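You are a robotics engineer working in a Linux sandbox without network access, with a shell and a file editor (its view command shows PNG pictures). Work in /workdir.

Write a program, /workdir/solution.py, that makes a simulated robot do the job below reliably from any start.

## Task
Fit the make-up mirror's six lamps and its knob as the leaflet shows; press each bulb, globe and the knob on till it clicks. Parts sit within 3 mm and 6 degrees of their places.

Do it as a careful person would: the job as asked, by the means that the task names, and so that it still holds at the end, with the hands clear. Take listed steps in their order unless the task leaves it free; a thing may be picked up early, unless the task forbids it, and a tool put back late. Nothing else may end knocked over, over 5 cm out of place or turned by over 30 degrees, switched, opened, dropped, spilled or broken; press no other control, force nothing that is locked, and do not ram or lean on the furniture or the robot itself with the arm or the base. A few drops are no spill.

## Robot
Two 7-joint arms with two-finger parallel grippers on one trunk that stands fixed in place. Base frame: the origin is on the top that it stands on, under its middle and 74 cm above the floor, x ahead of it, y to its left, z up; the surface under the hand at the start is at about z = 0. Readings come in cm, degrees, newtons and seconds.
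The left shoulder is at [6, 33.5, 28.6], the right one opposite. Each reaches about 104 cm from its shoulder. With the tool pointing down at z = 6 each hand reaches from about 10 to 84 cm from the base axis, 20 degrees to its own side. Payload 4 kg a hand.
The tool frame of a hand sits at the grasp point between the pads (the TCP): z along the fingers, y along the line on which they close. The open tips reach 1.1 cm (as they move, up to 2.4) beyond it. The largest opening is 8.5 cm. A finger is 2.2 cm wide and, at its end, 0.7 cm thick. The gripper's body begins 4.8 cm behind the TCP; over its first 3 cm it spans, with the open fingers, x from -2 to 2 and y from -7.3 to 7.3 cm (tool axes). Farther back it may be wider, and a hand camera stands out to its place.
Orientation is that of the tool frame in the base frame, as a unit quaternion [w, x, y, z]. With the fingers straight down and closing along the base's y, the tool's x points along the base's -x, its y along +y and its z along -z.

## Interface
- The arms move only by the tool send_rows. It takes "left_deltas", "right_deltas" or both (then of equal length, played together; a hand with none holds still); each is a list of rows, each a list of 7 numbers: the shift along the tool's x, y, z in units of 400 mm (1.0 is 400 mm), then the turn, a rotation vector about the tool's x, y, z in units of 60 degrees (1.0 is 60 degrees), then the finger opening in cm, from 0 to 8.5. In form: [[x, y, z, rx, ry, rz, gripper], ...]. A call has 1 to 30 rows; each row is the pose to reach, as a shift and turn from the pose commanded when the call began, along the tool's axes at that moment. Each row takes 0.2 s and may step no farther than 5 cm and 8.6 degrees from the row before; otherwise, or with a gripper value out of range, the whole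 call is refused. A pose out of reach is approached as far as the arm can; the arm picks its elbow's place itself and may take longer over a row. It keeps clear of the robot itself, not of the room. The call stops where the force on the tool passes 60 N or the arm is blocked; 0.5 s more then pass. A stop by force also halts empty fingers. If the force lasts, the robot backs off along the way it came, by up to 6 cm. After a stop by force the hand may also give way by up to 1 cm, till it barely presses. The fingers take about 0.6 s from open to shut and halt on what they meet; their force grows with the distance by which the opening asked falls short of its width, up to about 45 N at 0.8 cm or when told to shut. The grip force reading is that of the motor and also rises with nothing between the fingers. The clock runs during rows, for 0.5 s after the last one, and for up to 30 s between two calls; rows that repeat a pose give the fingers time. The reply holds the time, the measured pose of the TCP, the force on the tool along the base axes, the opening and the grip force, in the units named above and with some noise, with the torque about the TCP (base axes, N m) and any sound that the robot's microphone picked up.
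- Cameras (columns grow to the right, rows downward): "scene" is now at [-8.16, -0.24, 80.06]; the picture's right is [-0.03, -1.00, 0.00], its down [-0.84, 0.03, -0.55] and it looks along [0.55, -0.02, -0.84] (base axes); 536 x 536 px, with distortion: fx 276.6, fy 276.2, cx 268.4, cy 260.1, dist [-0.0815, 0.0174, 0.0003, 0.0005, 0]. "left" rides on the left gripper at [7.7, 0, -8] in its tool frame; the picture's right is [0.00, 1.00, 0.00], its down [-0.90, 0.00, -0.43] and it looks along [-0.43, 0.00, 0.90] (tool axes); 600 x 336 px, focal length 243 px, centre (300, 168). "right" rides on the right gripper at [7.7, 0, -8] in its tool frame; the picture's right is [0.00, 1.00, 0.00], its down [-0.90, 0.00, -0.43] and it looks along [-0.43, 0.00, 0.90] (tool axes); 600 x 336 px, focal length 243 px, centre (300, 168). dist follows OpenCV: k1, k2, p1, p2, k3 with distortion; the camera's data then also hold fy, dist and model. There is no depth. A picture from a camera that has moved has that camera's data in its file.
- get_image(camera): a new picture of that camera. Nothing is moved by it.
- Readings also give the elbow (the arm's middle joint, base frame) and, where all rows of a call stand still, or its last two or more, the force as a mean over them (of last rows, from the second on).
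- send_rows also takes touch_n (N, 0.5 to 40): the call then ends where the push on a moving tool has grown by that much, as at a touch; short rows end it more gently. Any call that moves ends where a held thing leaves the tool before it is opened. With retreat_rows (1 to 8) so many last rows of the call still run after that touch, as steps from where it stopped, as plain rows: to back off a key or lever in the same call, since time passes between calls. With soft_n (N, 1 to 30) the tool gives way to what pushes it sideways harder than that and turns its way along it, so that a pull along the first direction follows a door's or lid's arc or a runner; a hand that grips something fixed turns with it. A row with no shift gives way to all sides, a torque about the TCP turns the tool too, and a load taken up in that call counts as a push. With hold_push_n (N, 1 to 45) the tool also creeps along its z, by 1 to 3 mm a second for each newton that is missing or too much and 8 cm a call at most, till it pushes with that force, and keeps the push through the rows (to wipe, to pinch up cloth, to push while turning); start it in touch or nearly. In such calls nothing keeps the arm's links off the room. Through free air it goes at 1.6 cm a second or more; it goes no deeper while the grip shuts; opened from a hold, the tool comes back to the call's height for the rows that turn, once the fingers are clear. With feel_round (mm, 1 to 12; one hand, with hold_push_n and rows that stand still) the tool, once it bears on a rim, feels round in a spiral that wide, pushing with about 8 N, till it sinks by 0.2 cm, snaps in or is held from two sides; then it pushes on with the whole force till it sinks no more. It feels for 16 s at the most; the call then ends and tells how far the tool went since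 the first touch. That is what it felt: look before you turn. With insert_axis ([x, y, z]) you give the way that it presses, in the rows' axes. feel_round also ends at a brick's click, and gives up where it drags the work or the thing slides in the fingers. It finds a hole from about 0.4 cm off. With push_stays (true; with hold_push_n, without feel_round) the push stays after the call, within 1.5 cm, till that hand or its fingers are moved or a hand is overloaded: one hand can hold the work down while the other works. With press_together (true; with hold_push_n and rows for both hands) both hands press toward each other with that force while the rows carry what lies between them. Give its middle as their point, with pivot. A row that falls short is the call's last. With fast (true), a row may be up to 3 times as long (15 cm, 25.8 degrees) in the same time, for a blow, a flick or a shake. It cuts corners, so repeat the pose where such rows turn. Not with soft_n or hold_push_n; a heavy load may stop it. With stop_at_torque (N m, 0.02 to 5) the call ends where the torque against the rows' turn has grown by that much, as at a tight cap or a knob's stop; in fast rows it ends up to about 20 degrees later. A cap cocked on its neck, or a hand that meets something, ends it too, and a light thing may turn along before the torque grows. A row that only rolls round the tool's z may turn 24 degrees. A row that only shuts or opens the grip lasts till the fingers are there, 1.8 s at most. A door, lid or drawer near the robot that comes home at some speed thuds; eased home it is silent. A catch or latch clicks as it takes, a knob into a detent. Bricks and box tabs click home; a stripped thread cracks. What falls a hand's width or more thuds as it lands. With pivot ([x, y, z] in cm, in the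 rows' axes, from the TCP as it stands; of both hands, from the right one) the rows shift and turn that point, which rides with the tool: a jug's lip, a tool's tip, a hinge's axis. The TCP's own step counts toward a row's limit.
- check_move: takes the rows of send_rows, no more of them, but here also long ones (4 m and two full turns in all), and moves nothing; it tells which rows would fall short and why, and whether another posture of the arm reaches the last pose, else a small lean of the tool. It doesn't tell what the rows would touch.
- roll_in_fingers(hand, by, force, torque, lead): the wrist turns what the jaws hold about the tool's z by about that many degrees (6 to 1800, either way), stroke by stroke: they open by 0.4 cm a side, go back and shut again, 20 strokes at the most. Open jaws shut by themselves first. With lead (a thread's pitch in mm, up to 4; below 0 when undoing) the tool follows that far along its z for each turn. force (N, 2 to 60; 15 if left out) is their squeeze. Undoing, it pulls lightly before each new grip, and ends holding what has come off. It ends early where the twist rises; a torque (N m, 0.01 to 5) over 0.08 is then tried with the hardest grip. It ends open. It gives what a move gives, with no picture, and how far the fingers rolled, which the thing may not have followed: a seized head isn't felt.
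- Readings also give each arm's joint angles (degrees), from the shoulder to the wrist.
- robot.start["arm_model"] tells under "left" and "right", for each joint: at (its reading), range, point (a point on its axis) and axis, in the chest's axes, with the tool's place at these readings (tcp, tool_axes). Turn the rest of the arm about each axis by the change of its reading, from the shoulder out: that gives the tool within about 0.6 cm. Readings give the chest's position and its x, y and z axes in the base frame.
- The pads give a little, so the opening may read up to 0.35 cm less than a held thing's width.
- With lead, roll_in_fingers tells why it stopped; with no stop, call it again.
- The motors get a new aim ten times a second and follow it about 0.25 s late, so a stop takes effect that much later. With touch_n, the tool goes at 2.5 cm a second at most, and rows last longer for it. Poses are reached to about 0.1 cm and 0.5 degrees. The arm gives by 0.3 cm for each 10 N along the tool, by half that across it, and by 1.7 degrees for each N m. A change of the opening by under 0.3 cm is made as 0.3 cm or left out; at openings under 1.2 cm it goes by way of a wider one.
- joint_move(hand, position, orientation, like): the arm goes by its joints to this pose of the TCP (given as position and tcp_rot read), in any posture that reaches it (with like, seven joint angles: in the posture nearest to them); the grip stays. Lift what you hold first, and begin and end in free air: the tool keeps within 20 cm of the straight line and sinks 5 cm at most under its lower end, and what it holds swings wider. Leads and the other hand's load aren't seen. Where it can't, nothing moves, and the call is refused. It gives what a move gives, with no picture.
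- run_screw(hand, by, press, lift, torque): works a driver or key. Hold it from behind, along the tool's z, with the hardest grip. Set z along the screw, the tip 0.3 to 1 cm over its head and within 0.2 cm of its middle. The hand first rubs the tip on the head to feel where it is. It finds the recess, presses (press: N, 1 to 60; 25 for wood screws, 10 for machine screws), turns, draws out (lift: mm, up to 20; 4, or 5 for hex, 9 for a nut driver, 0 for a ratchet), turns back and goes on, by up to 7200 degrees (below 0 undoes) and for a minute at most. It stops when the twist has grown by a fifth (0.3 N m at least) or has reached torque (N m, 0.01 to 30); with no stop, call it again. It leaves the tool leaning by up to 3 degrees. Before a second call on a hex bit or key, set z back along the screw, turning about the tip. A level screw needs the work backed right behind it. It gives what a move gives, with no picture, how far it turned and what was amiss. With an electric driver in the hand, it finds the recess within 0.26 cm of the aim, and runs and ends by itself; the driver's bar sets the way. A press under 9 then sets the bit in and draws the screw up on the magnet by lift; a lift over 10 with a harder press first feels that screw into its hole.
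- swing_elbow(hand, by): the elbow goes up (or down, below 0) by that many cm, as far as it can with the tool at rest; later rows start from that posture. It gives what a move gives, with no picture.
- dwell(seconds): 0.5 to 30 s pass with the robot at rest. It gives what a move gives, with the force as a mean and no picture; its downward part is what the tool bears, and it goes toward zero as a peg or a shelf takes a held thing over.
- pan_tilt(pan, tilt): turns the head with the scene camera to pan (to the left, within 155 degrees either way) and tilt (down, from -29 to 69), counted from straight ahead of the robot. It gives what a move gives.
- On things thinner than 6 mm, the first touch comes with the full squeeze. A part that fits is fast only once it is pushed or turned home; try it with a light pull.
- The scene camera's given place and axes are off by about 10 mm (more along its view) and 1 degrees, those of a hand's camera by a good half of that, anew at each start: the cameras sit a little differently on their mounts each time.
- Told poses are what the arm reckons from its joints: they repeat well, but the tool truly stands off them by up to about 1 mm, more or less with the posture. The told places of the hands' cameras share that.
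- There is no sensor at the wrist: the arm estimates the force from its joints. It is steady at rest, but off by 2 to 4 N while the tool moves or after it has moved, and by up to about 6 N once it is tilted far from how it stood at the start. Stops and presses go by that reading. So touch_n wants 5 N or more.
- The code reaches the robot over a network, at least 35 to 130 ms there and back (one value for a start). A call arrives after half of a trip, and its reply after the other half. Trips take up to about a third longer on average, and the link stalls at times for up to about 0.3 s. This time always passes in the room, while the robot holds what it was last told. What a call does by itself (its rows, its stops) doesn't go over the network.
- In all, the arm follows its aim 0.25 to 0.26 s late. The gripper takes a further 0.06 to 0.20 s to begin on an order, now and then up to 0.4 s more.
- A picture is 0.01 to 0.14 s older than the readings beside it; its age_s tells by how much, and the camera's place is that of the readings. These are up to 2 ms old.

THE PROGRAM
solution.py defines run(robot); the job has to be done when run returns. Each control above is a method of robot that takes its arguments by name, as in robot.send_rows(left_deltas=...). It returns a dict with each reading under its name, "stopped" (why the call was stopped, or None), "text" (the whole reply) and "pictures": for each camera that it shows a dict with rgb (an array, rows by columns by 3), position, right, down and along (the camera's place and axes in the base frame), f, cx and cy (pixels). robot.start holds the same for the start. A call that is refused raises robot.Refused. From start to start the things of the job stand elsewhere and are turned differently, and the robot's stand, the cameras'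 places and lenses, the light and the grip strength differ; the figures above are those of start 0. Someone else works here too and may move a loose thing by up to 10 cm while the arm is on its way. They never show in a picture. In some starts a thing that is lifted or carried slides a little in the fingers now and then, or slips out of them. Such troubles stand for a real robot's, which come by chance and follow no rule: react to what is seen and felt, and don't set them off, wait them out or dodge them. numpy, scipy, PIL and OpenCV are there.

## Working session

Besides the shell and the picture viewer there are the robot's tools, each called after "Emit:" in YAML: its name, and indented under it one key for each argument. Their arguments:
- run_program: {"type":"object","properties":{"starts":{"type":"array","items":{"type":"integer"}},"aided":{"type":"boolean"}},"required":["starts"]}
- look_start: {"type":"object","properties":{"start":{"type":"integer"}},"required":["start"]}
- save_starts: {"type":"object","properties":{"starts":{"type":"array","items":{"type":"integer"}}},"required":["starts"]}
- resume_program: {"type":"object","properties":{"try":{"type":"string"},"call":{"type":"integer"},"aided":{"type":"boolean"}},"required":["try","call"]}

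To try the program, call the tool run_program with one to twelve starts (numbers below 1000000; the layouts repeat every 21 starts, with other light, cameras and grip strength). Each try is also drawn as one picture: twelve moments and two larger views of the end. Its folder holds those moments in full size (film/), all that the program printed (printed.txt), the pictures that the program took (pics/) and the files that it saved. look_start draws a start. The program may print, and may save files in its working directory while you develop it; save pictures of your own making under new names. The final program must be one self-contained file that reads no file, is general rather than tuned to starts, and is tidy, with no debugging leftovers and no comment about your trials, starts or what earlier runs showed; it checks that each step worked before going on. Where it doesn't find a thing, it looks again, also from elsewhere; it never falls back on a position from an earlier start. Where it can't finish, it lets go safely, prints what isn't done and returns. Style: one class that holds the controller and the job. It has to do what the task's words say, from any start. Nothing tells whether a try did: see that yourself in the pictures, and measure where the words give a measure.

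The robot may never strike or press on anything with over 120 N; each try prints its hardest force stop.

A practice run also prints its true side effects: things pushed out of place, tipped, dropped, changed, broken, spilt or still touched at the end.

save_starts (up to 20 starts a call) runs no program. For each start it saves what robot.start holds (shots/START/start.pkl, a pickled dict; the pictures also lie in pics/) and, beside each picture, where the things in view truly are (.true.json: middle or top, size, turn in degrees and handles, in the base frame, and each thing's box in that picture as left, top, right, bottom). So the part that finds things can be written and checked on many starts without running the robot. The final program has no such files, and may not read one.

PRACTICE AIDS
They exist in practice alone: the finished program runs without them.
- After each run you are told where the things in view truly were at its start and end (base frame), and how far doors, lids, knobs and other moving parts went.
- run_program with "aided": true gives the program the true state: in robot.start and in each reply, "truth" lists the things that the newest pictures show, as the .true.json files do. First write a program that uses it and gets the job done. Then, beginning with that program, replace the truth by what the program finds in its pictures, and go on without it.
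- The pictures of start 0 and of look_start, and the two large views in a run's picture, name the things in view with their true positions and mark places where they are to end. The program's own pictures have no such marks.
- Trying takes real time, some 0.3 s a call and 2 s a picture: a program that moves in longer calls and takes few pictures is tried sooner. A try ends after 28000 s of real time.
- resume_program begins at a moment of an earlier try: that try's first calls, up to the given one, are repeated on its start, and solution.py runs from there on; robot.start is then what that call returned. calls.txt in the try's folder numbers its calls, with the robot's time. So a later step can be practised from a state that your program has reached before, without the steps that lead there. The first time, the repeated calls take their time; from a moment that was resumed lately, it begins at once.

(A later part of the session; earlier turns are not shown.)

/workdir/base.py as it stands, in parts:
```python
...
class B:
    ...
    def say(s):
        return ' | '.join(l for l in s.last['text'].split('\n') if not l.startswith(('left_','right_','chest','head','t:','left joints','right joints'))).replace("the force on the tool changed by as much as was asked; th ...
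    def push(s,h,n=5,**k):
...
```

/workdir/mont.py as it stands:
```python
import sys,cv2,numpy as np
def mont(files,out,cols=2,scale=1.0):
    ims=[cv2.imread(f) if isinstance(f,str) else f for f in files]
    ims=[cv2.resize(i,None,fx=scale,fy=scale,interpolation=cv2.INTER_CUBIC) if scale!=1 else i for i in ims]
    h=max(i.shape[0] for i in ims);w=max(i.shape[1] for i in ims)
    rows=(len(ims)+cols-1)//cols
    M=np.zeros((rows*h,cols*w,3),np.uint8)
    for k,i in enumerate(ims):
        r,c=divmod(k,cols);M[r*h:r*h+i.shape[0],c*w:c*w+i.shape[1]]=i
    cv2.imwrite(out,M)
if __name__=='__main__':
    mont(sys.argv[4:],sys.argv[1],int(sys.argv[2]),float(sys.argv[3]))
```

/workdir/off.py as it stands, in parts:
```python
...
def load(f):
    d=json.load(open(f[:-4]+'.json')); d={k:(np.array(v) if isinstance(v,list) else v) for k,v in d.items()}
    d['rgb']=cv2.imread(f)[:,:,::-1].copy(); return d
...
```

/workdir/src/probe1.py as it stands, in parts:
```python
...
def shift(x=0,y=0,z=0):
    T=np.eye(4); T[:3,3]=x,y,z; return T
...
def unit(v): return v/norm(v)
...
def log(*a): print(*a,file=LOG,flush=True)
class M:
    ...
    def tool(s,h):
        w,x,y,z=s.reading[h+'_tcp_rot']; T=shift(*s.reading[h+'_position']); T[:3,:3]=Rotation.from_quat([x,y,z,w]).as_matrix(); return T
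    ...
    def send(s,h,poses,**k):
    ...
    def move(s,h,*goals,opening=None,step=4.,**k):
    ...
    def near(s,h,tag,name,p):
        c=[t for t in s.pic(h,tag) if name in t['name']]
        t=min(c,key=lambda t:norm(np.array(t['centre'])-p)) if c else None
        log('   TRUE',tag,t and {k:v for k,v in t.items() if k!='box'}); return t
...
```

```bash
cd /workdir && sed "s/the force on the tool changed by as much as was asked; the commanded pose now lies on the row's line, as far along as the tool got/TOUCH/" runs/012_start2/log.txt | cut -c1-300; ls runs/012_start2 runs/012_start2/pics | head -50
```

```text
3.0 right to [ 45. -45.  28.] err [-0.04 -0.04  0.01] [ 0.08 -0.08 -0.16] F [1.9, 1.4, 0.5] w 8.53 0.0 j [-31  16 -18  93   5  71 102] pred [51. 71.] -106 {} 
5.9 left to [45. 19. 24.] err [ 0.03  0.04 -0.01] [0.24 0.08 0.  ] F [-0.3, -1.7, -1.7] w 8.53 0.0 j [  9  19 -15  97   5  65  65] pred [49. 65.] 69 {} 
7.1 left to [45. 28. 24.] err [-0.07  0.02 -0.03] [-0.3  -0.25 -0.06] F [-1.2, -1.8, 0.9] w 8.53 0.1 j [-12  16 -14 102  -7  62  92] pred [47. 62.] 96 {} 
[{'name': 'plug-in bulb', 'centre': [55.1, 20.5, 1.3], 'size': [1.6, 1.6, 3.9], 'yaw': 10.0, 'tilt': 91, 'foot_top_z': [0.3, 2.3]}] []
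8.5 left to [55.1 28.2 12.3] err [ 0.05  0.01 -0.05] [0.16 0.32 0.  ] F [-0.8, -0.3, 0.9] w 2.18 0.0 j [ 0 37 -8 92  6 52 79] pred [52. 52.] 84 {} 
   TRUE nadir {'name': 'plug-in bulb', 'centre': [55.1, 20.5, 1.3], 'size': [1.6, 1.6, 3.9], 'yaw': 10.0, 'tilt': 91, 'foot_top_z': [0.3, 2.3]}
seen axis 92.60467973535337 truth yaw 10.0 diff 82.60467973535339
9.8 left to [55.5  18.23 11.5 ] err [-0.05 -0.03 -0.06] [0.15 0.18 0.14] F [0.0, -1.1, -0.1] w 2.18 0.0 j [14 39 -4 88  3 54 61] pred [54. 54.] 63 {} 
   TRUE hover {'name': 'plug-in bulb', 'centre': [55.1, 20.5, 1.3], 'size': [1.6, 1.6, 3.9], 'yaw': 10.0, 'tilt': 91, 'foot_top_z': [0.3, 2.3]}
11.0 left to [55.5  18.23  5.5 ] err [ 0.01  0.01 -0.09] [ 0.06  0.25 -0.02] F [0.2, -0.1, -0.4] w 2.18 0.1 j [14 45 -4 90  4 45 60] pred [53. 46.] 63 {} 
   TRUE pre {'name': 'plug-in bulb', 'centre': [55.1, 20.5, 1.3], 'size': [1.6, 1.6, 3.9], 'yaw': 10.0, 'tilt': 91, 'foot_top_z': [0.3, 2.3]}
13.0 left to [55.5  18.23  3.5 ] err [-0.01 -0.02 -0.07] [ 0.06  0.25 -0.02] F [-0.8, 0.1, 1.2] w 2.18 0.0 j [14 47 -4 91  4 43 60] pred [52. 43.] 63 {'touch_n': 6} 
   TRUE at {'name': 'plug-in bulb', 'centre': [55.1, 20.5, 1.3], 'size': [1.6, 1.6, 3.9], 'yaw': 10.0, 'tilt': 91, 'foot_top_z': [0.3, 2.3]}
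14.4 left to [55.5  18.23  3.5 ] err [ 0.   -0.02 -0.04] [ 0.06  0.25 -0.02] F [-0.8, -0.1, 1.4] w 0.48 34.9 j [14 47 -4 91  4 43 60] pred [52. 43.] 63 {} 
   TRUE grip {'name': 'plug-in bulb', 'centre': [55.1, 20.5, 1.3], 'size': [1.6, 1.6, 3.9], 'yaw': -134.0, 'tilt': 89, 'foot_top_z': [0.5, 2.1]}
15.8 left to [55.5  18.23 15.5 ] err [0.02 0.01 0.04] [-0.07 -0.09 -0.02] F [-0.4, -0.3, -0.1] w 0.48 34.7 j [13 36 -5 85  4 59 61] pred [55. 59.] 63 {} 
20.3 left to [46.98 23.84 17.58] err [-0.04 -0.04 -0.06] [-0.01 -0.01 -0.08] F [-0.6, -1.8, 1.2] w 0.44 34.9 j [ -4  28  10 108 -43  62  -6] pred [44. 58.] -10 {} 
22.3 left to [44.   25.8  18.31] err [-0.01 -0.01  0.02] [-0.08 -0.15  0.06] F [-0.5, -0.6, -0.9] w 0.44 34.1 j [-10  31  16 112 -51  72 -33] pred [42. 66.] -39 {} 
   TRUE present {'name': 'plug-in bulb', 'centre': [44.0, 22.6, 18.4], 'size': [1.6, 1.6, 3.9], 'yaw': 90.0, 'tilt': 44, 'foot_top_z': [16.5, 20.4]}
expect [44.   22.62 18.38]
25.1 right to [44. -6. 26.] err [-0.05  0.05 -0.02] [-0.24  0.08  0.08] F [0.7, 0.4, -0.3] w 8.53 0.0 j [ 17  26 -28  84  13  72  44] pred [55. 72.] -54 {} 
29.3 right to [44.   15.23 25.77] err [-0.05 -0.03  0.02] [ 0.03  0.15 -0.06] F [3.1, 1.7, -1.1] w 3.09 0.1 j [ 15  32 -30  95 -37  33  -9] pred [50. 43.] -5 {} 
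   TRUE take8 {'name': 'plug-in bulb', 'centre': [44.0, 22.6, 18.4], 'size': [1.6, 1.6, 3.9], 'yaw': 90.0, 'tilt': 44, 'foot_top_z': [16.5, 20.4]}
30.5 right to [44.   18.77 22.23] err [ 0.    0.01 -0.02] [ 0.03  0.04 -0.11] F [3.4, 1.3, -0.2] w 3.09 0.1 j [ 20  38 -29  93 -37  27  -9] pred [51. 39.] -7 {} 
   TRUE take3 {'name': 'plug-in bulb', 'centre': [44.0, 22.6, 18.4], 'size': [1.6, 1.6, 3.9], 'yaw': 90.0, 'tilt': 44, 'foot_top_z': [16.5, 20.4]}
32.8 right to [44.   20.89 20.11] err [ 0.   -0.05 -0.01] [ 0.03  0.15 -0.06] F [3.1, 0.2, 1.3] w 3.09 0.1 j [ 22  41 -29  92 -37  24  -9] pred [52. 37.] -9 {'touch_n': 6} 
   TRUE take0 {'name': 'plug-in bulb', 'centre': [44.0, 22.6, 18.4], 'size': [1.6, 1.6, 3.9], 'yaw': 90.0, 'tilt': 44, 'foot_top_z': [16.5, 20.4]}
34.3 right to [44.   20.89 20.11] err [ 0.   -0.07  0.03] [ 0.03  0.04 -0.11] F [3.3, 0.6, 1.6] w 1.56 38.2 j [ 22  41 -29  92 -37  24  -9] pred [52. 37.] -9 {} 
   TRUE taken {'name': 'plug-in bulb', 'centre': [44.0, 22.6, 18.4], 'size': [1.6, 1.6, 3.9], 'yaw': 90.0, 'tilt': 45, 'foot_top_z': [16.4, 20.3]}
35.8 left to [44.   25.8  18.31] err [-0.01 -0.02 -0.03] [-0.05 -0.18 -0.01] F [-1.0, -0.9, -0.7] w 2.21 0.1 j [-10  31  16 112 -51  72 -33] pred [42. 66.] -39 {} 
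   TRUE given {'name': 'plug-in bulb', 'centre': [44.0, 22.6, 18.4], 'size': [1.6, 1.6, 3.9], 'yaw': 90.0, 'tilt': 45, 'foot_top_z': [16.4, 20.3]}
40.4 left to [44.59 41.74 25.75] err [ 0.   -0.02  0.01] [ 0.05  0.08 -0.1 ] F [-0.9, -0.4, -0.1] w 2.21 0.0 j [-22  20   5  95 -19  75  49] pred [50. 74.] 47 {} 
43.4 left to [45. 50. 28.] err [0.05 0.07 0.05] [-0.08 -0.08 -0.  ] F [-0.8, -1.3, -0.2] w 2.21 0.0 j [-28  18  -5  90   1  72 112] pred [52. 72.] 113 {} 
45.3 right to [47.   7.7 16.8] err [ 0.   -0.05  0.04] [ 0.23  0.11 -0.11] F [-0.2, 0.3, -0.8] w 1.56 37.8 j [ 47  43   5  69  -4  68 -42] pred [61. 69.] 45 {} 
46.2 right to [47.   7.7 11.8] err [ 0.    0.02 -0.02] [ 0.23  0.11 -0.11] F [0.1, -0.7, 1.1] w 1.56 37.5 j [ 47  46   5  73  -4  61 -42] pred [60. 62.] 45 {} 
   TRUE over {'name': 'plug-in bulb', 'centre': [47.0, 7.7, 9.3], 'size': [1.6, 1.6, 3.9], 'yaw': 90.0, 'tilt': 0, 'foot_top_z': [7.3, 11.2]}
47.0 right to [47.   7.7 10. ] err [-0.05 -0.01  0.1 ] [ 0.34  0.11 -0.11] F [0.9, -0.1, -0.8] w 1.56 38.1 j [ 47  47   5  74  -4  59 -42] pred [59. 59.] 45 {} 
50.0 right to [47.   7.7  8.5] err [-0.01  0.02  0.38] [ 0.23  0.11 -0.11] F [0.9, -0.5, 1.6] w 1.56 38.2 j [ 47  48   5  75  -4  57 -42] pred [59. 58.] 45 {'touch_n': 6} stopped in row 10 (right hand): TOUCH
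   TRUE in {'name': 'plug-in bulb', 'centre': [47.0, 7.7, 6.4], 'size': [1.6, 1.6, 3.9], 'yaw': 90.0, 'tilt': 0, 'foot_top_z': [4.4, 8.3]}
foot 4.480043999736001
51.2 right to [47.    7.7   8.88] err [-0.01  0.02 -0.01] [ 0.23  0.11 -0.11] F [1.0, -0.3, 1.0] w 3.03 0.2 j [ 47  48   5  75  -4  57 -42] pred [59. 58.] 45 {} 
51.9 right to [47.    7.7  11.88] err [-0.02  0.   -0.06] [ 0.23  0.11 -0.11] F [0.3, 0.5, -0.2] w 2.99 0.1 j [ 47  46   5  73  -4  61 -42] pred [60. 62.] 45 {} 
52.7 right to [47.    7.7  12.18] err [-0.02 -0.02  0.01] [ 0.23  0.11 -0.11] F [0.4, 0.3, -0.6] w 3.03 0.2 j [ 47  46   5  73  -4  62 -42] pred [60. 62.] 45 {} 
   TRUE loose {'name': 'plug-in bulb', 'centre': [47.0, 7.7, 6.4], 'size': [1.6, 1.6, 3.9], 'yaw': 90.0, 'tilt': 0, 'foot_top_z': [4.4, 8.3]}
54.2 right to [47.    7.7  12.18] err [-0.02 -0.02  0.  ] [ 0.23  0.11 -0.11] F [0.3, 0.1, -0.4] w 0.0 28.5 j [ 47  46   5  73  -4  62 -42] pred [60. 62.] 45 {} 
55.2 right to [47.    7.7  11.18] err [-0.01 -0.03 -0.06] [ 0.23  0.11 -0.11] F [-0.3, 0.1, 1.6] w 0.0 28.3 j [ 47  46   5  74  -4  60 -42] pred [60. 61.] 45 {} 
57.2 right to [47.    7.7  10.08] err [-0.01 -0.02  0.64] [ 0.23  0.11 -0.11] F [-0.2, 0.5, 2.1] w 0.0 28.6 j [ 47  47   5  74  -4  60 -42] pred [60. 60.] 45 {'touch_n': 5} stopped in row 7 (right hand): TOUCH
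top 8.34
58.8 right to [47.    7.7  10.72] err [ 0.11  0.08 -0.06] [ 0.46 -0.23 -0.11] F [-3.5, -3.1, 19.3] w 0.0 28.1 j [ 47  46   5  74  -4  59 -42] pred [60. 60.] 45 {'hold_push_n': 20} 
60.3 right to [47.    7.7  10.66] err [0.2  0.18 0.  ] [ 0.57 -0.34 -0.11] F [-5.0, -4.6, 28.1] w 0.0 28.3 j [ 47  47   5  74  -4  59 -42] pred [60. 60.] 45 {'hold_push_n': 28} 
61.9 right to [47.    7.7  10.66] err [ 0.21  0.19 -0.01] [ 0.57 -0.34 -0.11] F [-7.2, -7.0, 36.1] w 0.0 27.8 j [ 47  47   5  74  -4  59 -42] pred [60. 60.] 45 {'hold_push_n': 36} 
63.5 right to [47.    7.7  10.65] err [0.22 0.2  0.  ] [ 0.69 -0.34 -0.11] F [-9.8, -9.6, 45.6] w 0.0 27.6 j [ 47  47   5  74  -4  59 -42] pred [60. 59.] 45 {'hold_push_n': 45} 
64.4 right to [47.    7.7  16.68] err [-0.01 -0.07 -2.88] [ 0.34 -0.   -0.11] F [0.3, 1.8, 0.3] w 0.0 28.1 j [ 47  44   5  72  -4  64 -42] pred [60. 64.] 45 {} 
65.2 right to [47.    7.7  16.68] err [0.03 0.04 0.03] [-0.23 -0.   -0.11] F [1.5, 0.5, 0.9] w 0.0 28.5 j [ 47  43   5  69  -4  68 -42] pred [61. 69.] 45 {} 
   TRUE pressed {'name': 'plug-in bulb', 'centre': [47.0, 7.7, 6.4], 'size': [1.6, 1.6, 3.9], 'yaw': 90.0, 'tilt': 0, 'foot_top_z': [4.4, 8.3]}
68.3 right to [ 45. -26.  26.] err [-0.03  0.08  0.22] [-0.32 -0.16  0.16] F [0.2, 1.3, 0.2] w 0.0 28.2 j [  0  15 -13  98   4  67  76] pred [49. 67.] -79 {} 
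69.1 right to [ 45. -26.  26.] err [ 0.11  0.05 -0.08] [-0.16  0.32  0.16] F [-0.2, -0.1, 1.3] w 0.0 28.0 j [  0  16 -13  98   4  67  76] pred [49. 67.] -79 {} 
runs/012_start2:
calls.txt
data.pkl
film
film.png
log.txt
pics
printed.txt
solution.py

runs/012_start2/pics:
000_left.json
000_left.png
000_right.json
000_right.png
000_scene.json
000_scene.png
005_left.json
005_left.png
007_left.json
007_left.png
009_left.json
009_left.png
012_left.json
012_left.png
014_left.json
014_left.png
016_left.json
016_left.png
021_left.json
021_left.png
025_right.json
025_right.png
027_right.json
027_right.png
028_left.json
028_left.png
030_right.json
030_right.png
031_left.json
031_left.png
032_scene.json
032_scene.png
034_right.json
034_right.png
036_right.json
036_right.png
043_right.json
043_right.png
046_right.json
```

```bash
cd /workdir && cat > lg.sh <<'E'
#!/bin/bash
sed "s/the force on the tool changed by as much as was asked; the commanded pose now lies on the row's line, as far along as the tool got/TOUCH/" $1/log.txt
E
chmod +x lg.sh; for s in 4 17; do ./lg.sh runs/012_start$s | grep -v TRUE | tail -22 | cut -c1-260; echo; done; ./lg.sh runs/012_start17 | grep -v TRUE | head -24 | cut -c1-200;  python3 - <<'E'
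import pickle
from mont import mont
d=pickle.load(open('runs/012_start2/data.pkl','rb'))
print([(t[0],t[1]) for t in d])
mont([t[2]['rgb'][:,:,::-1].copy() for t in d if t[0] in ('nadir','hover','pre','at','grip','present','take8','take3','take0','given','over','in')][:15],'v/a.png',3)
E
```

```text
43.2 left to [44.   35.8  18.31] err [ 0.01 -0.    0.03] [-0.18 -0.04  0.11] F [1.4, 1.0, -1.9] w 2.21 0.0 j [ -4  41  45 104 -53  94 -18] pred [46. 75.] -36 {} 
47.9 left to [44.59 45.88 25.75] err [0.05 0.05 0.01] [ 0.05  0.06 -0.21] F [0.6, -0.3, -0.2] w 2.21 0.1 j [ -9  24  32  92 -27  82  63] pred [52. 77.] 51 {} 
50.9 left to [45. 50. 28.] err [0.05 0.06 0.09] [ 0.16 -0.   -0.32] F [2.2, -0.8, 2.2] w 2.21 0.1 j [ -8  18  21  91  -6  72 120] pred [52. 72.] 114 {} 
52.9 right to [47.  17.7 16.8] err [-0.05  0.01  0.03] [-0.11 -0.34  0.  ] F [0.9, 0.9, 1.5] w 1.56 50.8 j [ 59  55  24  46 -19  82 -42] pred [68. 80.] 52 {} 
53.9 right to [47.  17.7 11.8] err [0.08 0.02 0.07] [ 0.11  0.11 -0.11] F [1.5, -0.3, 2.9] w 1.56 50.6 j [ 60  57  24  51 -21  75 -40] pred [67. 74.] 51 {} 
54.8 right to [47.  17.7 10. ] err [0.02 0.09 0.14] [0.11 0.11 0.  ] F [-0.2, -0.9, 1.4] w 1.56 51.1 j [ 60  58  24  52 -22  73 -40] pred [67. 72.] 51 {} 
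57.4 right to [47.  17.7  8.5] err [0.02 0.04 0.37] [0.11 0.11 0.  ] F [-0.2, -2.2, 6.3] w 1.56 51.2 j [ 60  59  24  53 -22  72 -40] pred [66. 70.] 51 {'touch_n': 6} 
58.6 right to [47.  17.7  8.5] err [0.03 0.03 0.36] [0.23 0.11 0.  ] F [-1.4, -2.5, 11.3] w 1.56 51.6 j [ 60  59  24  53 -22  71 -40] pred [66. 70.] 51 {'touch_n': 6} 
SHORT
foot 4.460043999779999
60.3 right to [47.03 17.73  8.86] err [-0.02 -0.02  0.  ] [ 0.  0. -0.] F [1.5, -0.2, 1.1] w 2.99 0.0 j [ 60  59  24  53 -22  71 -40] pred [66. 70.] 51 {} 
61.1 right to [47.03 17.73 11.86] err [-0.06 -0.12 -0.74] [-0.23 -0.34 -0.  ] F [0.9, 1.0, -0.5] w 2.99 0.1 j [ 60  58  24  52 -21  74 -40] pred [67. 72.] 52 {} 
61.9 right to [47.03 17.73 11.86] err [-0.03  0.04  0.04] [-0.34  0.11  0.  ] F [1.8, 0.4, 0.3] w 2.99 0.0 j [ 60  58  24  50 -21  76 -41] pred [67. 74.] 51 {} 
62.7 right to [47.   17.7  12.18] err [0.   0.09 0.09] [-0.34  0.11  0.  ] F [1.9, 0.9, 1.0] w 2.99 0.2 j [ 60  57  24  50 -21  76 -41] pred [67. 75.] 51 {} 
64.2 right to [47.   17.7  12.18] err [0.   0.11 0.03] [0.   0.23 0.12] F [1.1, -0.1, 0.4] w 0.0 39.4 j [ 60  57  24  50 -21  76 -41] pred [67. 74.] 51 {} 
65.0 right to [47.   17.7  11.18] err [-0.07  0.12  0.07] [0.   0.23 0.12] F [1.0, 1.2, 0.6] w 0.0 39.3 j [ 60  58  24  51 -21  75 -40] pred [67. 73.] 51 {} 
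66.8 right to [47.   17.7  10.08] err [0.01 0.06 0.67] [0.   0.23 0.12] F [0.4, -0.9, 1.8] w 0.0 40.2 j [ 60  58  24  51 -21  74 -40] pred [67. 72.] 51 {'touch_n': 5} stopped in row 6 (right hand): TOUCH
top 8.370000000000001
68.4 right to [47.   17.7  10.75] err [ 0.07  0.15 -0.16] [ 0.23 -0.    0.11] F [-2.7, -3.8, 20.0] w 0.0 40.6 j [ 60  58  23  52 -21  73 -40] pred [67. 72.] 51 {'hold_push_n': 20} heard: snap
70.1 right to [47.   17.7  16.68] err [-0.06  0.12 -1.36] [0.   0.23 0.12] F [0.3, 0.9, 1.2] w 0.0 39.1 j [ 59  56  24  47 -20  80 -42] pred [68. 79.] 51 {} 
71.1 right to [47.   17.7  16.68] err [ 0.05 -0.02 -0.01] [ 0.   -0.34  0.11] F [0.9, 0.2, 1.3] w 0.0 39.4 j [ 59  55  24  47 -19  81 -42] pred [68. 80.] 51 {} 
74.5 right to [ 45. -16.  26.] err [-0.09 -0.05 -0.03] [ 0.16 -0.    0.  ] F [1.1, 0.3, 1.4] w 0.0 39.4 j [28 18  7 94 -2 68 69] pred [51. 68.] -66 {} 

45.0 left to [44.59 41.74 25.75] err [ 0.05 -0.05  0.07] [-0.06  0.18 -0.25] F [1.1, -0.2, 0.5] w 2.2 0.1 j [-54  25 -41  94  -2  72  32] pred [51. 75.] 47 {} 
48.0 left to [45. 50. 28.] err [-0.01 -0.02  0.01] [-0.16  0.   -0.  ] F [1.9, 0.4, 0.0] w 2.2 0.0 j [-60  27 -55  89  22  76  92] pred [52. 72.] 113 {} 
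50.0 right to [47.   7.7 16.8] err [ 0.03 -0.06  0.02] [-0.11 -0.    0.23] F [0.6, -0.5, 1.1] w 1.57 41.2 j [ 56  44  22  70 -16  70 -34] pred [61. 69.] 45 {} 
51.8 right to [47.   7.7 11.8] err [ 0.    0.01 -0.04] [-0.11 -0.    0.23] F [1.4, -0.2, 1.4] w 1.57 40.6 j [ 56  47  21  73 -17  63 -33] pred [60. 62.] 45 {} 
52.7 right to [47.   7.7 10. ] err [-0.05  0.    0.01] [ 0.   -0.    0.23] F [1.8, -1.2, 1.8] w 1.57 41.1 j [ 55  48  20  75 -17  60 -32] pred [59. 59.] 45 {} 
54.4 right to [47.   7.7  8.5] err [-0.03 -0.01  1.19] [-0.11 -0.    0.23] F [0.6, -0.6, 1.5] w 1.57 41.2 j [ 55  48  20  75 -17  60 -32] pred [59. 59.] 45 {'touch_n': 6} stopped in row 6 (right hand): TOUCH
foot 5.290008799955999
71.8 right to [47.    7.7   9.69] err [-0.05  0.06 -0.11] [ 0.34 -0.23  1.72] F [-1.0, -0.1, 8.4] w 1.57 40.9 j [ 55  48  19  75 -16  59 -32] pred [59. 58.] 44 {'hold_push_n': 10, 'feel_round': 4} the right tool went since the first touch: [-0.05, 0.01, -0.11]
foot 5.180114372779278
73.4 right to [47.    7.7   9.58] err [-0.05  0.05 -0.01] [ 0.34 -0.23  1.6 ] F [0.6, -0.4, 1.1] w 3.01 0.0 j [ 55  48  19  75 -16  59 -32] pred [59. 58.] 44 {} 
74.2 right to [47.    7.7  12.58] err [-0.02 -0.14 -0.43] [0.   0.11 0.57] F [-0.7, -1.3, 1.0] w 3.01 0.0 j [ 55  46  20  73 -16  63 -33] pred [60. 62.] 45 {} 
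75.0 right to [47.    7.7  12.58] err [-0.02  0.04 -0.04] [0.11 0.11 0.11] F [-1.1, 0.9, -0.4] w 3.01 0.0 j [ 55  46  20  73 -16  64 -34] pred [60. 63.] 45 {} 
75.8 right to [47.    7.7  12.18] err [ 0.01  0.02 -0.06] [0.   0.23 0.11] F [0.9, 0.8, 0.7] w 3.01 0.2 j [ 55  46  20  73 -16  63 -34] pred [60. 62.] 45 {} 
77.3 right to [47.    7.7  12.18] err [ 0.01  0.02 -0.07] [0.   0.23 0.11] F [1.0, 0.7, 0.9] w 0.0 30.7 j [ 55  46  20  73 -16  63 -34] pred [60. 62.] 45 {} 
78.1 right to [47.    7.7  11.18] err [ 0.07 -0.02 -0.07] [0.   0.23 0.11] F [0.8, 0.5, 0.8] w 0.0 30.7 j [ 55  47  19  74 -16  62 -33] pred [60. 61.] 45 {} 
80.0 right to [47.    7.7  10.08] err [0.06 0.07 0.77] [0.   0.23 0.11] F [0.4, 0.1, 0.4] w 0.0 30.7 j [ 55  47  19  74 -16  62 -33] pred [60. 61.] 45 {'touch_n': 5} stopped in row 7 (right hand): TOUCH
top 8.469999999999999
81.6 right to [47.    7.7  10.85] err [ 0.08  0.07 -0.12] [ 0.34 -0.    0.11] F [-4.7, -5.9, 19.6] w 0.0 30.7 j [ 54  47  19  74 -16  61 -33] pred [59. 60.] 45 {'hold_push_n': 20} heard: snap
82.6 right to [47.    7.7  16.68] err [ 0.05 -0.03 -1.22] [0.11 0.11 0.11] F [1.0, 0.2, -2.2] w 0.0 31.0 j [ 54  44  20  71 -15  68 -34] pred [61. 67.] 45 {} 
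83.4 right to [47.    7.7  16.68] err [-0.06  0.05  0.03] [-0.11 -0.23  0.  ] F [-0.5, -1.5, 2.2] w 0.0 31.0 j [ 55  43  20  70 -14  69 -35] pred [61. 68.] 46 {} 
86.5 right to [ 45. -26.  26.] err [-0.17  0.04  0.11] [ 0.   -0.32 -0.16] F [0.7, -0.9, 1.0] w 0.0 30.3 j [14 14  6 99 -2 67 81] pred [48. 67.] -79 {} 
87.3 right to [ 45. -26.  26.] err [ 0.03  0.06 -0.04] [-0.08  0.24  0.16] F [2.1, 0.7, 1.3] w 0.0 31.0 j [14 15  6 98 -2 67 82] pred [49. 67.] -79 {} 

3.7 right to [ 45. -45.  28.] err [0.03 0.14 0.1 ] [ 0.    0.16 -0.16] F [0.0, -1.1, 1.2] w 8.5 0.1 j [-10  15   9  94  -2  71 110] pred [51. 71.] -106 {} 
6.7 left to [45. 19. 24.] err [-0.04  0.05  0.  ] [ 0.16 -0.    0.16] F [-0.8, 0.4, 1.7] w 8.5 0.1 j [-19  29 -58  96  26  70  45] pred [49. 65.] 70 {} 
7.9 left to [45. 28. 24.] err [-0.02  0.07  0.02] [-0.14 -0.09 -0.07] F [1.4, 0.7, 1.5] w 8.5 0.0 j [-46  30 -66 101  19  64  65] pred [47. 63.] 96 {} 
[{'name': 'plug-in bulb', 'centre': [60.6, 18.6, 1.3], 'size': [1.6, 1.6, 3.9], 'yaw': -171.0, 'tilt': 91, 'foot_top_z': [0.3, 2.3]}] []
10.6 left to [60.6 26.3 12.3] err [0.01 0.02 0.04] [-0.24  0.24  0.  ] F [-0.5, 0.2, 1.2] w 2.24 0.0 j [-17  51 -47  78  38  67  56] pred [57. 59.] 83 {} 
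seen axis -82.81541664559015 truth yaw -171.0 diff 88.18458335440982
15.3 left to [60.3  21.78 11.63] err [-0.04  0.1   0.06] [-0.16  0.03  0.07] F [0.2, 1.7, 1.1] w 2.24 0.0 j [  7  44  -7  79   6  58 -83] pred [58. 58.] -79 {} 
16.8 left to [60.24 20.87 11.5 ] err [-0.    0.03  0.09] [-0.   -0.    0.33] F [1.1, 1.4, 0.9] w 2.24 0.1 j [  13   43    2   79   -1   58 -111] pred [58. 59.] -112 {} 
18.2 left to [60.24 20.87  5.5 ] err [-0.03  0.03  0.03] [-0.   -0.    0.24] F [1.6, 1.0, 1.0] w 2.24 0.1 j [  13   48    1   82   -1   50 -111] pred [57. 51.] -112 {} 
21.0 left to [60.24 20.87  3.5 ] err [0.07 0.04 0.07] [-0.   -0.    0.24] F [0.0, 0.9, 1.6] w 2.24 0.0 j [  13   50    1   82   -1   48 -111] pred [56. 49.] -112 {'touch_n': 6} 
22.5 left to [60.24 20.87  3.5 ] err [0.05 0.04 0.04] [-0.   -0.    0.24] F [0.1, 0.9, 1.6] w 0.49 37.8 j [  13   50    1   82   -1   48 -111] pred [56. 49.] -112 {} 
24.0 left to [60.24 20.87 15.5 ] err [-0.   -0.01  0.08] [-0.   -0.    0.24] F [1.0, -0.2, 0.8] w 0.49 37.4 j [  13   41    0   76    0   64 -112] pred [59. 64.] -112 {} 
26.1 left to [44.   25.8  18.31] err [-0.02  0.06  0.07] [0.03 0.11 0.04] F [0.9, 0.7, 2.0] w 0.45 37.3 j [-39  33 -25 111 -35  58 -50] pred [43. 67.] -40 {} 
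expect [44.   22.62 18.38]
29.6 right to [44. -6. 26.] err [ 0.01 -0.09  0.04] [ 0.24  0.24 -0.16] F [0.8, 0.0, 0.0] w 8.5 0.1 j [32 24 -4 85  1 71 54] pred [55. 71.] -54 {} 
33.6 right to [44.   15.23 25.77] err [ 0.03 -0.08 -0.08] [0.03 0.11 0.04] F [0.3, 0.7, 0.6] w 2.97 0.1 j [ 30  29  -7  96 -55  40   4] pred [50. 43.] -5 {} 
34.9 right to [44.   18.77 22.23] err [-0.04 -0.06 -0.02] [ 0.03 -0.04  0.11] F [-0.5, -2.5, 1.2] w 2.97 0.0 j [ 32  34  -9  94 -57  35   5] pred [51. 38.] -8 {} 
37.3 right to [44.   20.89 20.11] err [ 0.02 -0.11 -0.09] [ 0.03 -0.04  0.11] F [0.8, -0.6, 1.7] w 2.97 0.1 j [ 34  38 -10  92 -58  32   6] pred [52. 36.] -10 {'touch_n': 6} 
39.0 right to [44.   20.89 20.11] err [ 0.03 -0.04  0.03] [ 0.18 -0.04  0.11] F [1.1, 1.5, 4.2] w 1.57 40.9 j [ 34  38 -10  92 -58  32   6] pred [52. 36.] -10 {} 
40.3 left to [44.   25.8  18.31] err [ 0.01 -0.06  0.07] [ 0.28  0.15 -0.06] F [1.4, 1.1, 2.7] w 2.2 0.1 j [-38  33 -25 111 -35  58 -50] pred [43. 66.] -40 {} 
45.0 left to [44.59 41.74 25.75] err [ 0.05 -0.05  0.07] [-0.06  0.18 -0.25] F [1.1, -0.2, 0.5] w 2.2 0.1 j [-54  25 -41  94  -2  72  32] pred [51. 75.] 47 {} 
48.0 left to [45. 50. 28.] err [-0.01 -0.02  0.01] [-0.16  0.   -0.  ] F [1.9, 0.4, 0.0] w 2.2 0.0 j [-60  27 -55  89  22  76  92] pred [52. 72.] 113 {} 
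50.0 right to [47.   7.7 16.8] err [ 0.03 -0.06  0.02] [-0.11 -0.    0.23] F [0.6, -0.5, 1.1] w 1.57 41.2 j [ 56  44  22  70 -16  70 -34] pred [61. 69.] 45 {} 
51.8 right to [47.   7.7 11.8] err [ 0.    0.01 -0.04] [-0.11 -0.    0.23] F [1.4, -0.2, 1.4] w 1.57 40.6 j [ 56  47  21  73 -17  63 -33] pred [60. 62.] 45 {} 
[('survey', 'left'), ('nadir', 'left'), ('hover', 'left'), ('pre', 'left'), ('at', 'left'), ('grip', 'left'), ('present', 'left'), ('take8', 'right'), ('take3', 'right'), ('take3', 'left'), ('take0', 'right'), ('take0', 'left'), ('taken', 'right'), ('given', 'right'), ('over', 'right'), ('in', 'right'), ('loose', 'right'), ('pressed', 'right')]
```

View /workdir/v/a.png

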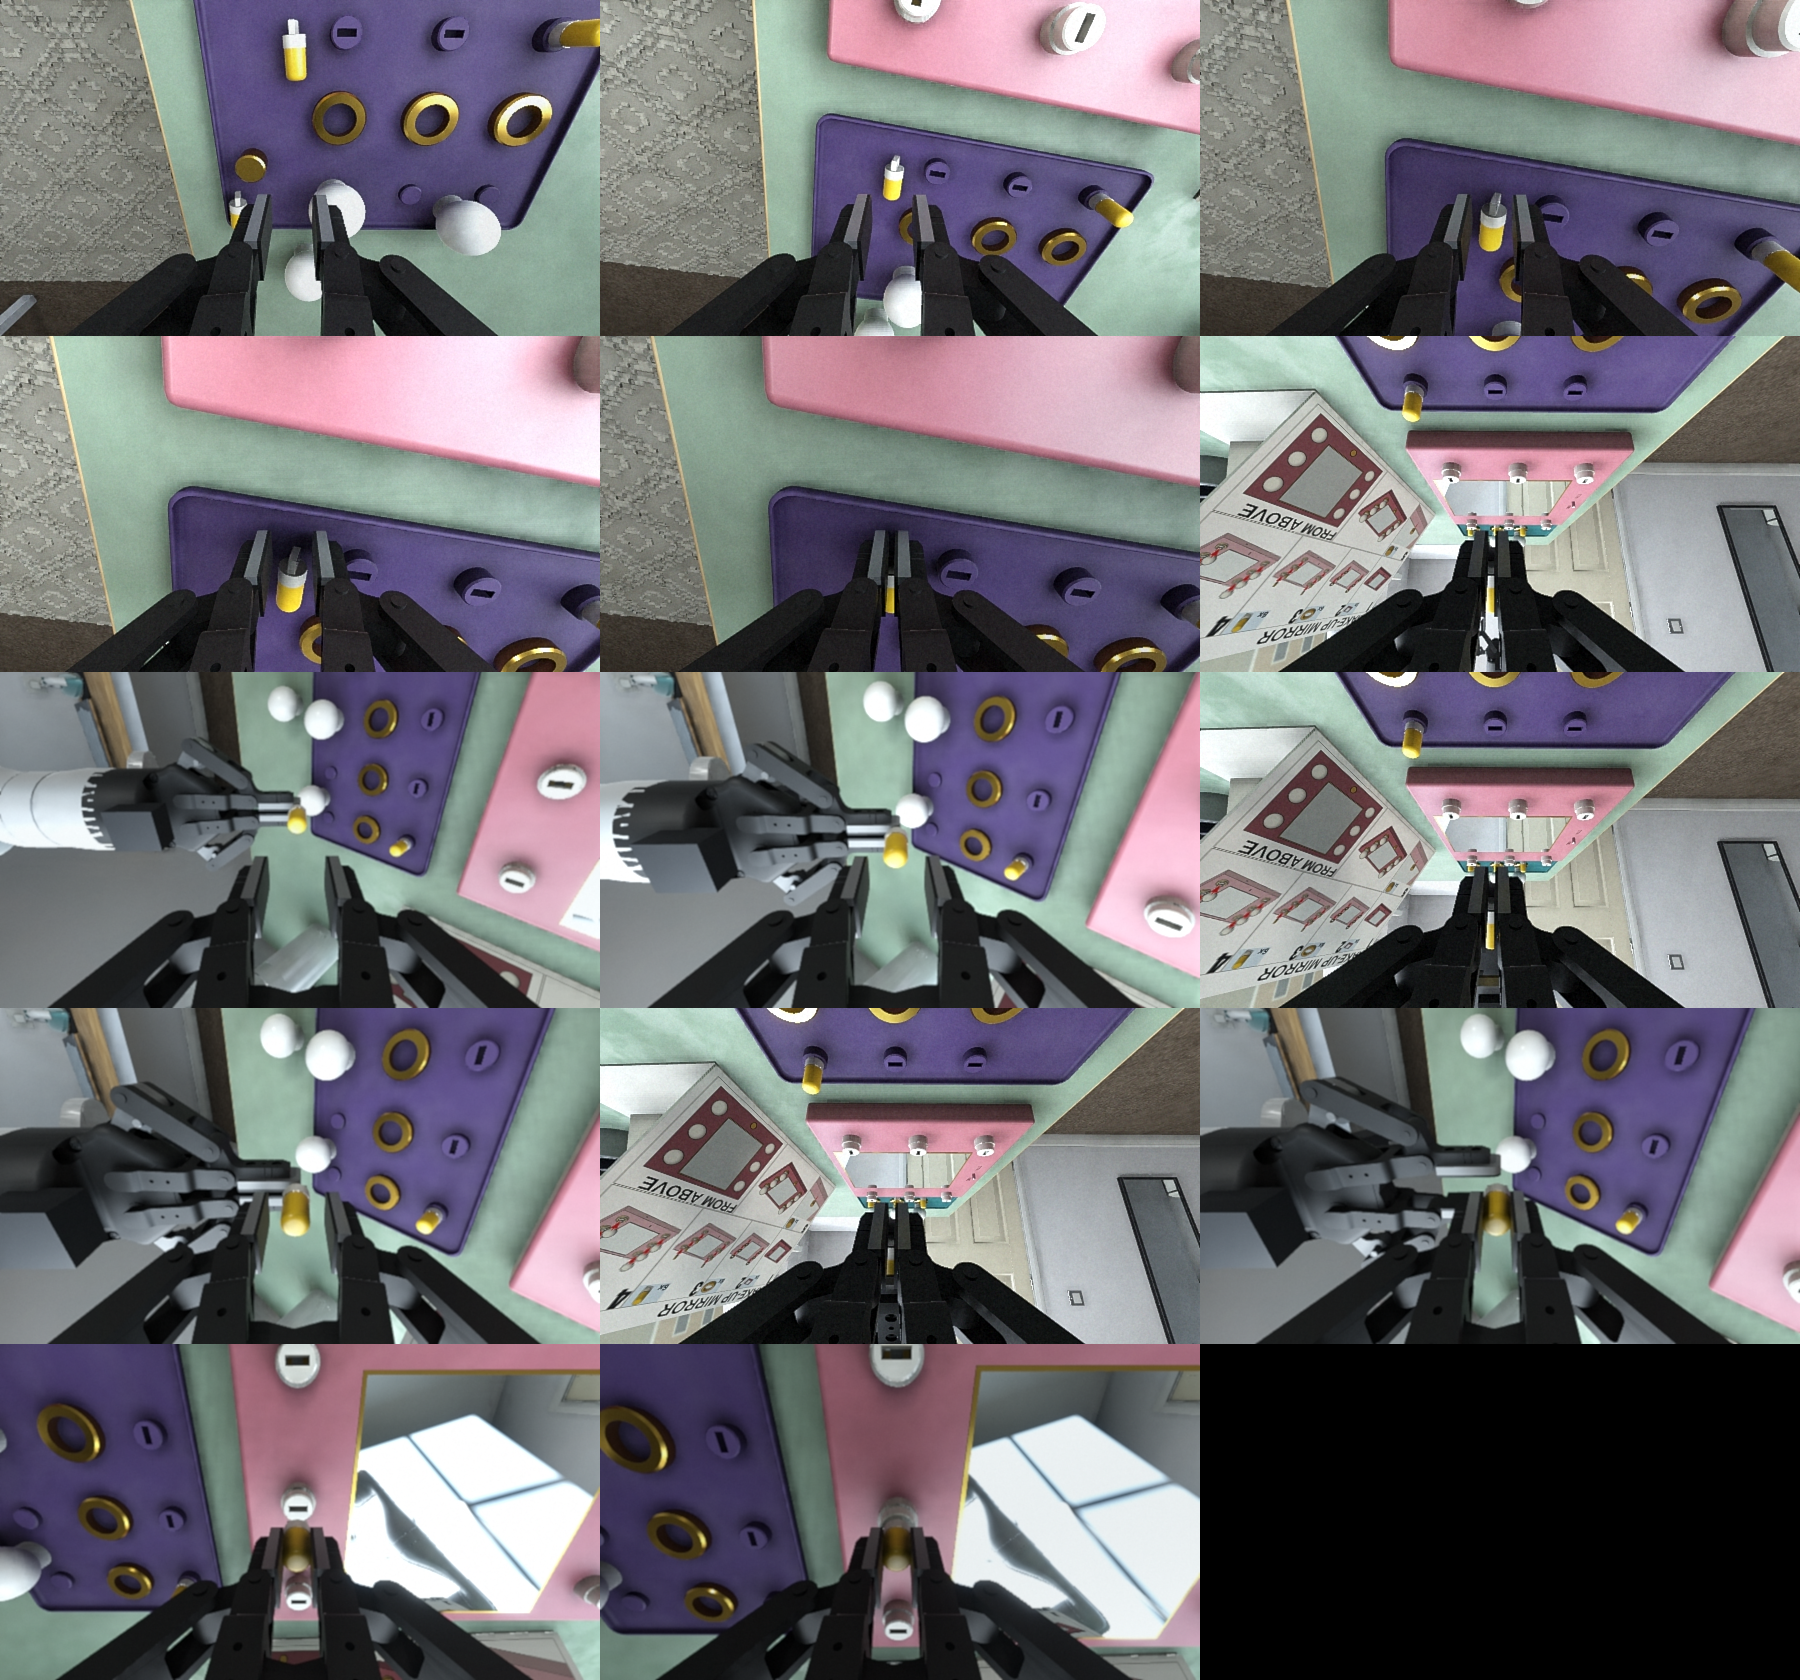

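```bash
cd /workdir && ./lg.sh runs/012_start17 | grep TRUE | sed "s/'name': 'plug-in bulb', //; s/'size': \[1.6, 1.6, 3.9\], //"; cat runs/012_start2/calls.txt | sed -n 40,56p | cut -c1-150; python3 - <<'E'
import pickle,cv2
from mont import mont
ims=[]
for s in (2,17):
    d=pickle.load(open(f'runs/012_start{s}/data.pkl','rb'))
    ims+=[cv2.resize(t[2]['rgb'][110:270,220:380,::-1],None,fx=2.5,fy=2.5,interpolation=cv2.INTER_CUBIC) for t in d if t[0] in ('over','in','loose','pressed')]
mont(ims,'v/a.png',4)
E
```

```text
   TRUE nadir {'centre': [60.6, 18.6, 1.3], 'yaw': -171.0, 'tilt': 91, 'foot_top_z': [0.3, 2.3]}
   TRUE hover {'centre': [60.6, 18.6, 1.3], 'yaw': -171.0, 'tilt': 91, 'foot_top_z': [0.3, 2.3]}
   TRUE pre {'centre': [60.6, 18.6, 1.3], 'yaw': -171.0, 'tilt': 91, 'foot_top_z': [0.3, 2.3]}
   TRUE at {'centre': [60.6, 18.6, 1.3], 'yaw': -171.0, 'tilt': 91, 'foot_top_z': [0.3, 2.3]}
   TRUE grip {'centre': [60.7, 18.6, 1.3], 'yaw': 38.0, 'tilt': 89, 'foot_top_z': [0.5, 2.2]}
   TRUE present {'centre': [44.0, 22.7, 18.4], 'yaw': 89.0, 'tilt': 44, 'foot_top_z': [16.4, 20.4]}
   TRUE take8 {'centre': [44.0, 22.6, 18.4], 'yaw': 89.0, 'tilt': 44, 'foot_top_z': [16.4, 20.4]}
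   TRUE take3 {'centre': [44.0, 22.7, 18.4], 'yaw': 89.0, 'tilt': 44, 'foot_top_z': [16.4, 20.4]}
   TRUE take0 {'centre': [44.0, 22.6, 18.4], 'yaw': 89.0, 'tilt': 44, 'foot_top_z': [16.4, 20.4]}
   TRUE taken {'centre': [44.0, 22.6, 18.3], 'yaw': 89.0, 'tilt': 45, 'foot_top_z': [16.4, 20.3]}
   TRUE given {'centre': [44.0, 22.5, 18.3], 'yaw': 89.0, 'tilt': 45, 'foot_top_z': [16.3, 20.2]}
   TRUE over {'centre': [47.0, 7.7, 9.2], 'yaw': 69.0, 'tilt': 0, 'foot_top_z': [7.3, 11.2]}
   TRUE in {'centre': [46.9, 7.7, 7.2], 'yaw': 69.0, 'tilt': 0, 'foot_top_z': [5.2, 9.1]}
   TRUE loose {'centre': [47.0, 7.7, 6.4], 'yaw': 92.0, 'tilt': 0, 'foot_top_z': [4.4, 8.3]}
   TRUE pressed {'centre': [47.0, 7.7, 6.3], 'yaw': 92.0, 'tilt': 0, 'foot_top_z': [4.3, 8.2]}
40 50.0 s get_image
41 51.2 s send_rows
42 51.9 s send_rows
43 52.7 s send_rows
44 52.9 s get_image
45 54.2 s send_rows
46 55.2 s send_rows
47 57.2 s send_rows
48 58.8 s send_rows
49 60.3 s send_rows
50 61.9 s send_rows
51 63.5 s send_rows
52 64.4 s send_rows
53 65.2 s send_rows
54 65.2 s get_image
55 68.3 s send_rows
56 69.1 s send_rows
```

View /workdir/v/a.png

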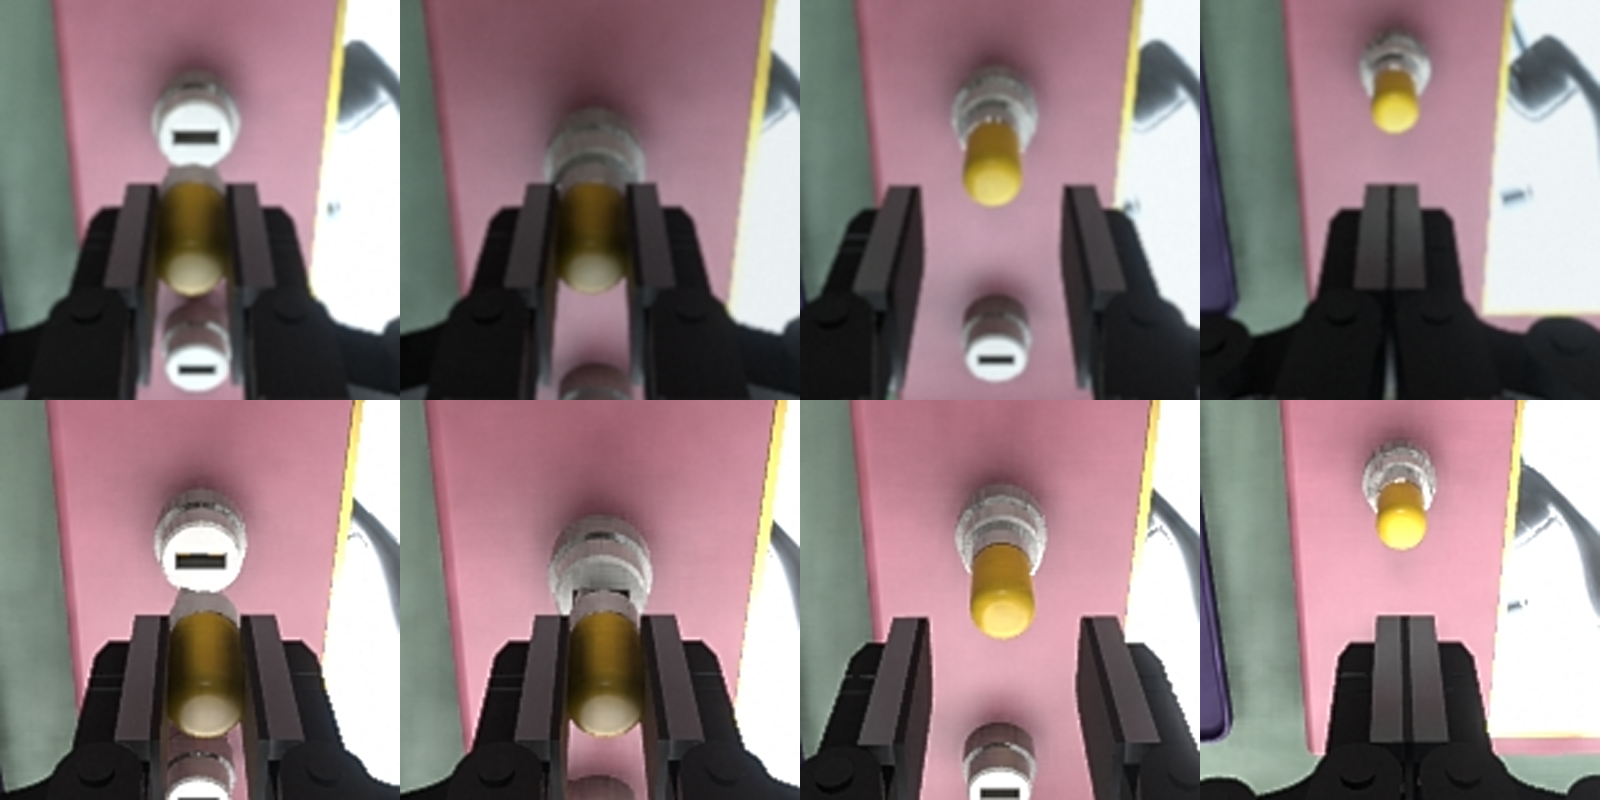

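```bash
cd /workdir && cp src/probe1.py solution.py && cat >> solution.py <<'E'
def job(robot):
    global B
    b=B=M(robot); h='right'; b.opening[h]=0
    b.move(h,shift(z=.4)@b.aim[h]); rest=np.array(b.reading[h+'_wrist_force'])
    b.move(h,shift(z=-1)@b.aim[h],step=.15,touch_n=5)
    contact=b.tool(h); inward=unit(np.array([6,-33.5])-contact[:2,3])
    for stage in range(12):
        force=np.array(b.reading[h+'_wrist_force'])-rest
        if force[2]>50: break
        drift=b.tool(h)[:2,3]-contact[:2,3]-force[:2]*.015
        log('drift',b.tool(h)[:3,3]-contact[:3,3],force,'aim',b.aim[h][:3,3]-contact[:3,3])
        b.send(h,[shift(*(inward*.17*.4-.7*drift),-.4)@b.aim[h]]*2)
        if 'snap' in b.reading['text']: break
    b.move(h,shift(z=6)@contact); b.near(h,'pressed','bulb',contact[:3,3])
E
```

```text
(no output)
```

Emit:
resume_program:
  try: "runs/012_start2"
  call: 47
  aided: true

```text
start 2: the program ran to its end; ended at 67 s after 10 calls; force stops 0; side effects: none; picture: runs/013_start2/film.png
truly, at the start (base frame, cm): lamp collar middle [36.5, -37.5, 1.0], turned 90.0 degrees; lamp collar middle [44.0, -37.5, 1.0], turned 90.0 degrees; lamp collar middle [51.5, -37.5, 1.0], turned 90.0 degrees; lamp collar middle [36.5, 25.5, 1.0], turned 90.0 degrees; lamp collar middle [44.0, 25.5, 1.0], turned 90.0 degrees; lamp collar middle [51.5, 25.5, 1.0], turned 90.0 degrees; plug-in bulb middle [36.5, -31.3, 2.6], turned 180.0 degrees; opal globe middle [36.5, -44.9, 3.2], turned 90.0 degrees; plug-in bulb middle [44.0, -31.3, 2.6], turned 180.0 degrees; opal globe middle [44.0, -44.9, 3.2], turned 90.0 degrees; plug-in bulb middle [51.5, -31.3, 2.6], turned 180.0 degrees; opal globe middle [51.5, -44.9, 3.2], turned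 90.0 degrees; plug-in bulb middle [36.5, 19.3, 2.6], turned 180.0 degrees; opal globe middle [39.7, 34.6, 3.2], turned 74.0 degrees; plug-in bulb middle [55.1, 20.5, 1.3], turned 10.0 degrees; opal globe middle [53.8, 41.3, 2.7], turned -89.0 degrees
truly, at the end (base frame, cm): lamp collar middle [36.5, -37.5, 1.0], turned 90.0 degrees; lamp collar middle [44.0, -37.5, 1.0], turned 90.0 degrees; lamp collar middle [51.5, -37.5, 1.0], turned 90.0 degrees; lamp collar middle [36.5, 25.5, 1.0], turned 90.0 degrees; lamp collar middle [44.0, 25.5, 1.0], turned 90.0 degrees; lamp collar middle [51.5, 25.5, 1.0], turned 90.0 degrees; plug-in bulb middle [36.5, -31.3, 2.6], turned 180.0 degrees; plug-in bulb middle [44.0, -31.3, 2.6], turned 180.0 degrees; plug-in bulb middle [51.5, -31.3, 2.6], turned 180.0 degrees; plug-in bulb middle [36.5, 19.3, 2.6], turned 180.0 degrees; opal globe middle [39.7, 34.6, 3.2], turned 74.0 degrees; plug-in bulb middle [47.0, 7.7, 6.3], turned 90.0 degrees; opal globe middle [53.8, 41.3, 2.7], turned -89.0 degrees; plug-in bulb middle [60.6, 34.6, 1.3], turned 171.0 degrees; opal globe middle [51.5, 32.9, 3.2], turned 90.0 degrees; dimmer knob middle [58.9, 29.6, 1.4], turned -146.0 degrees
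```

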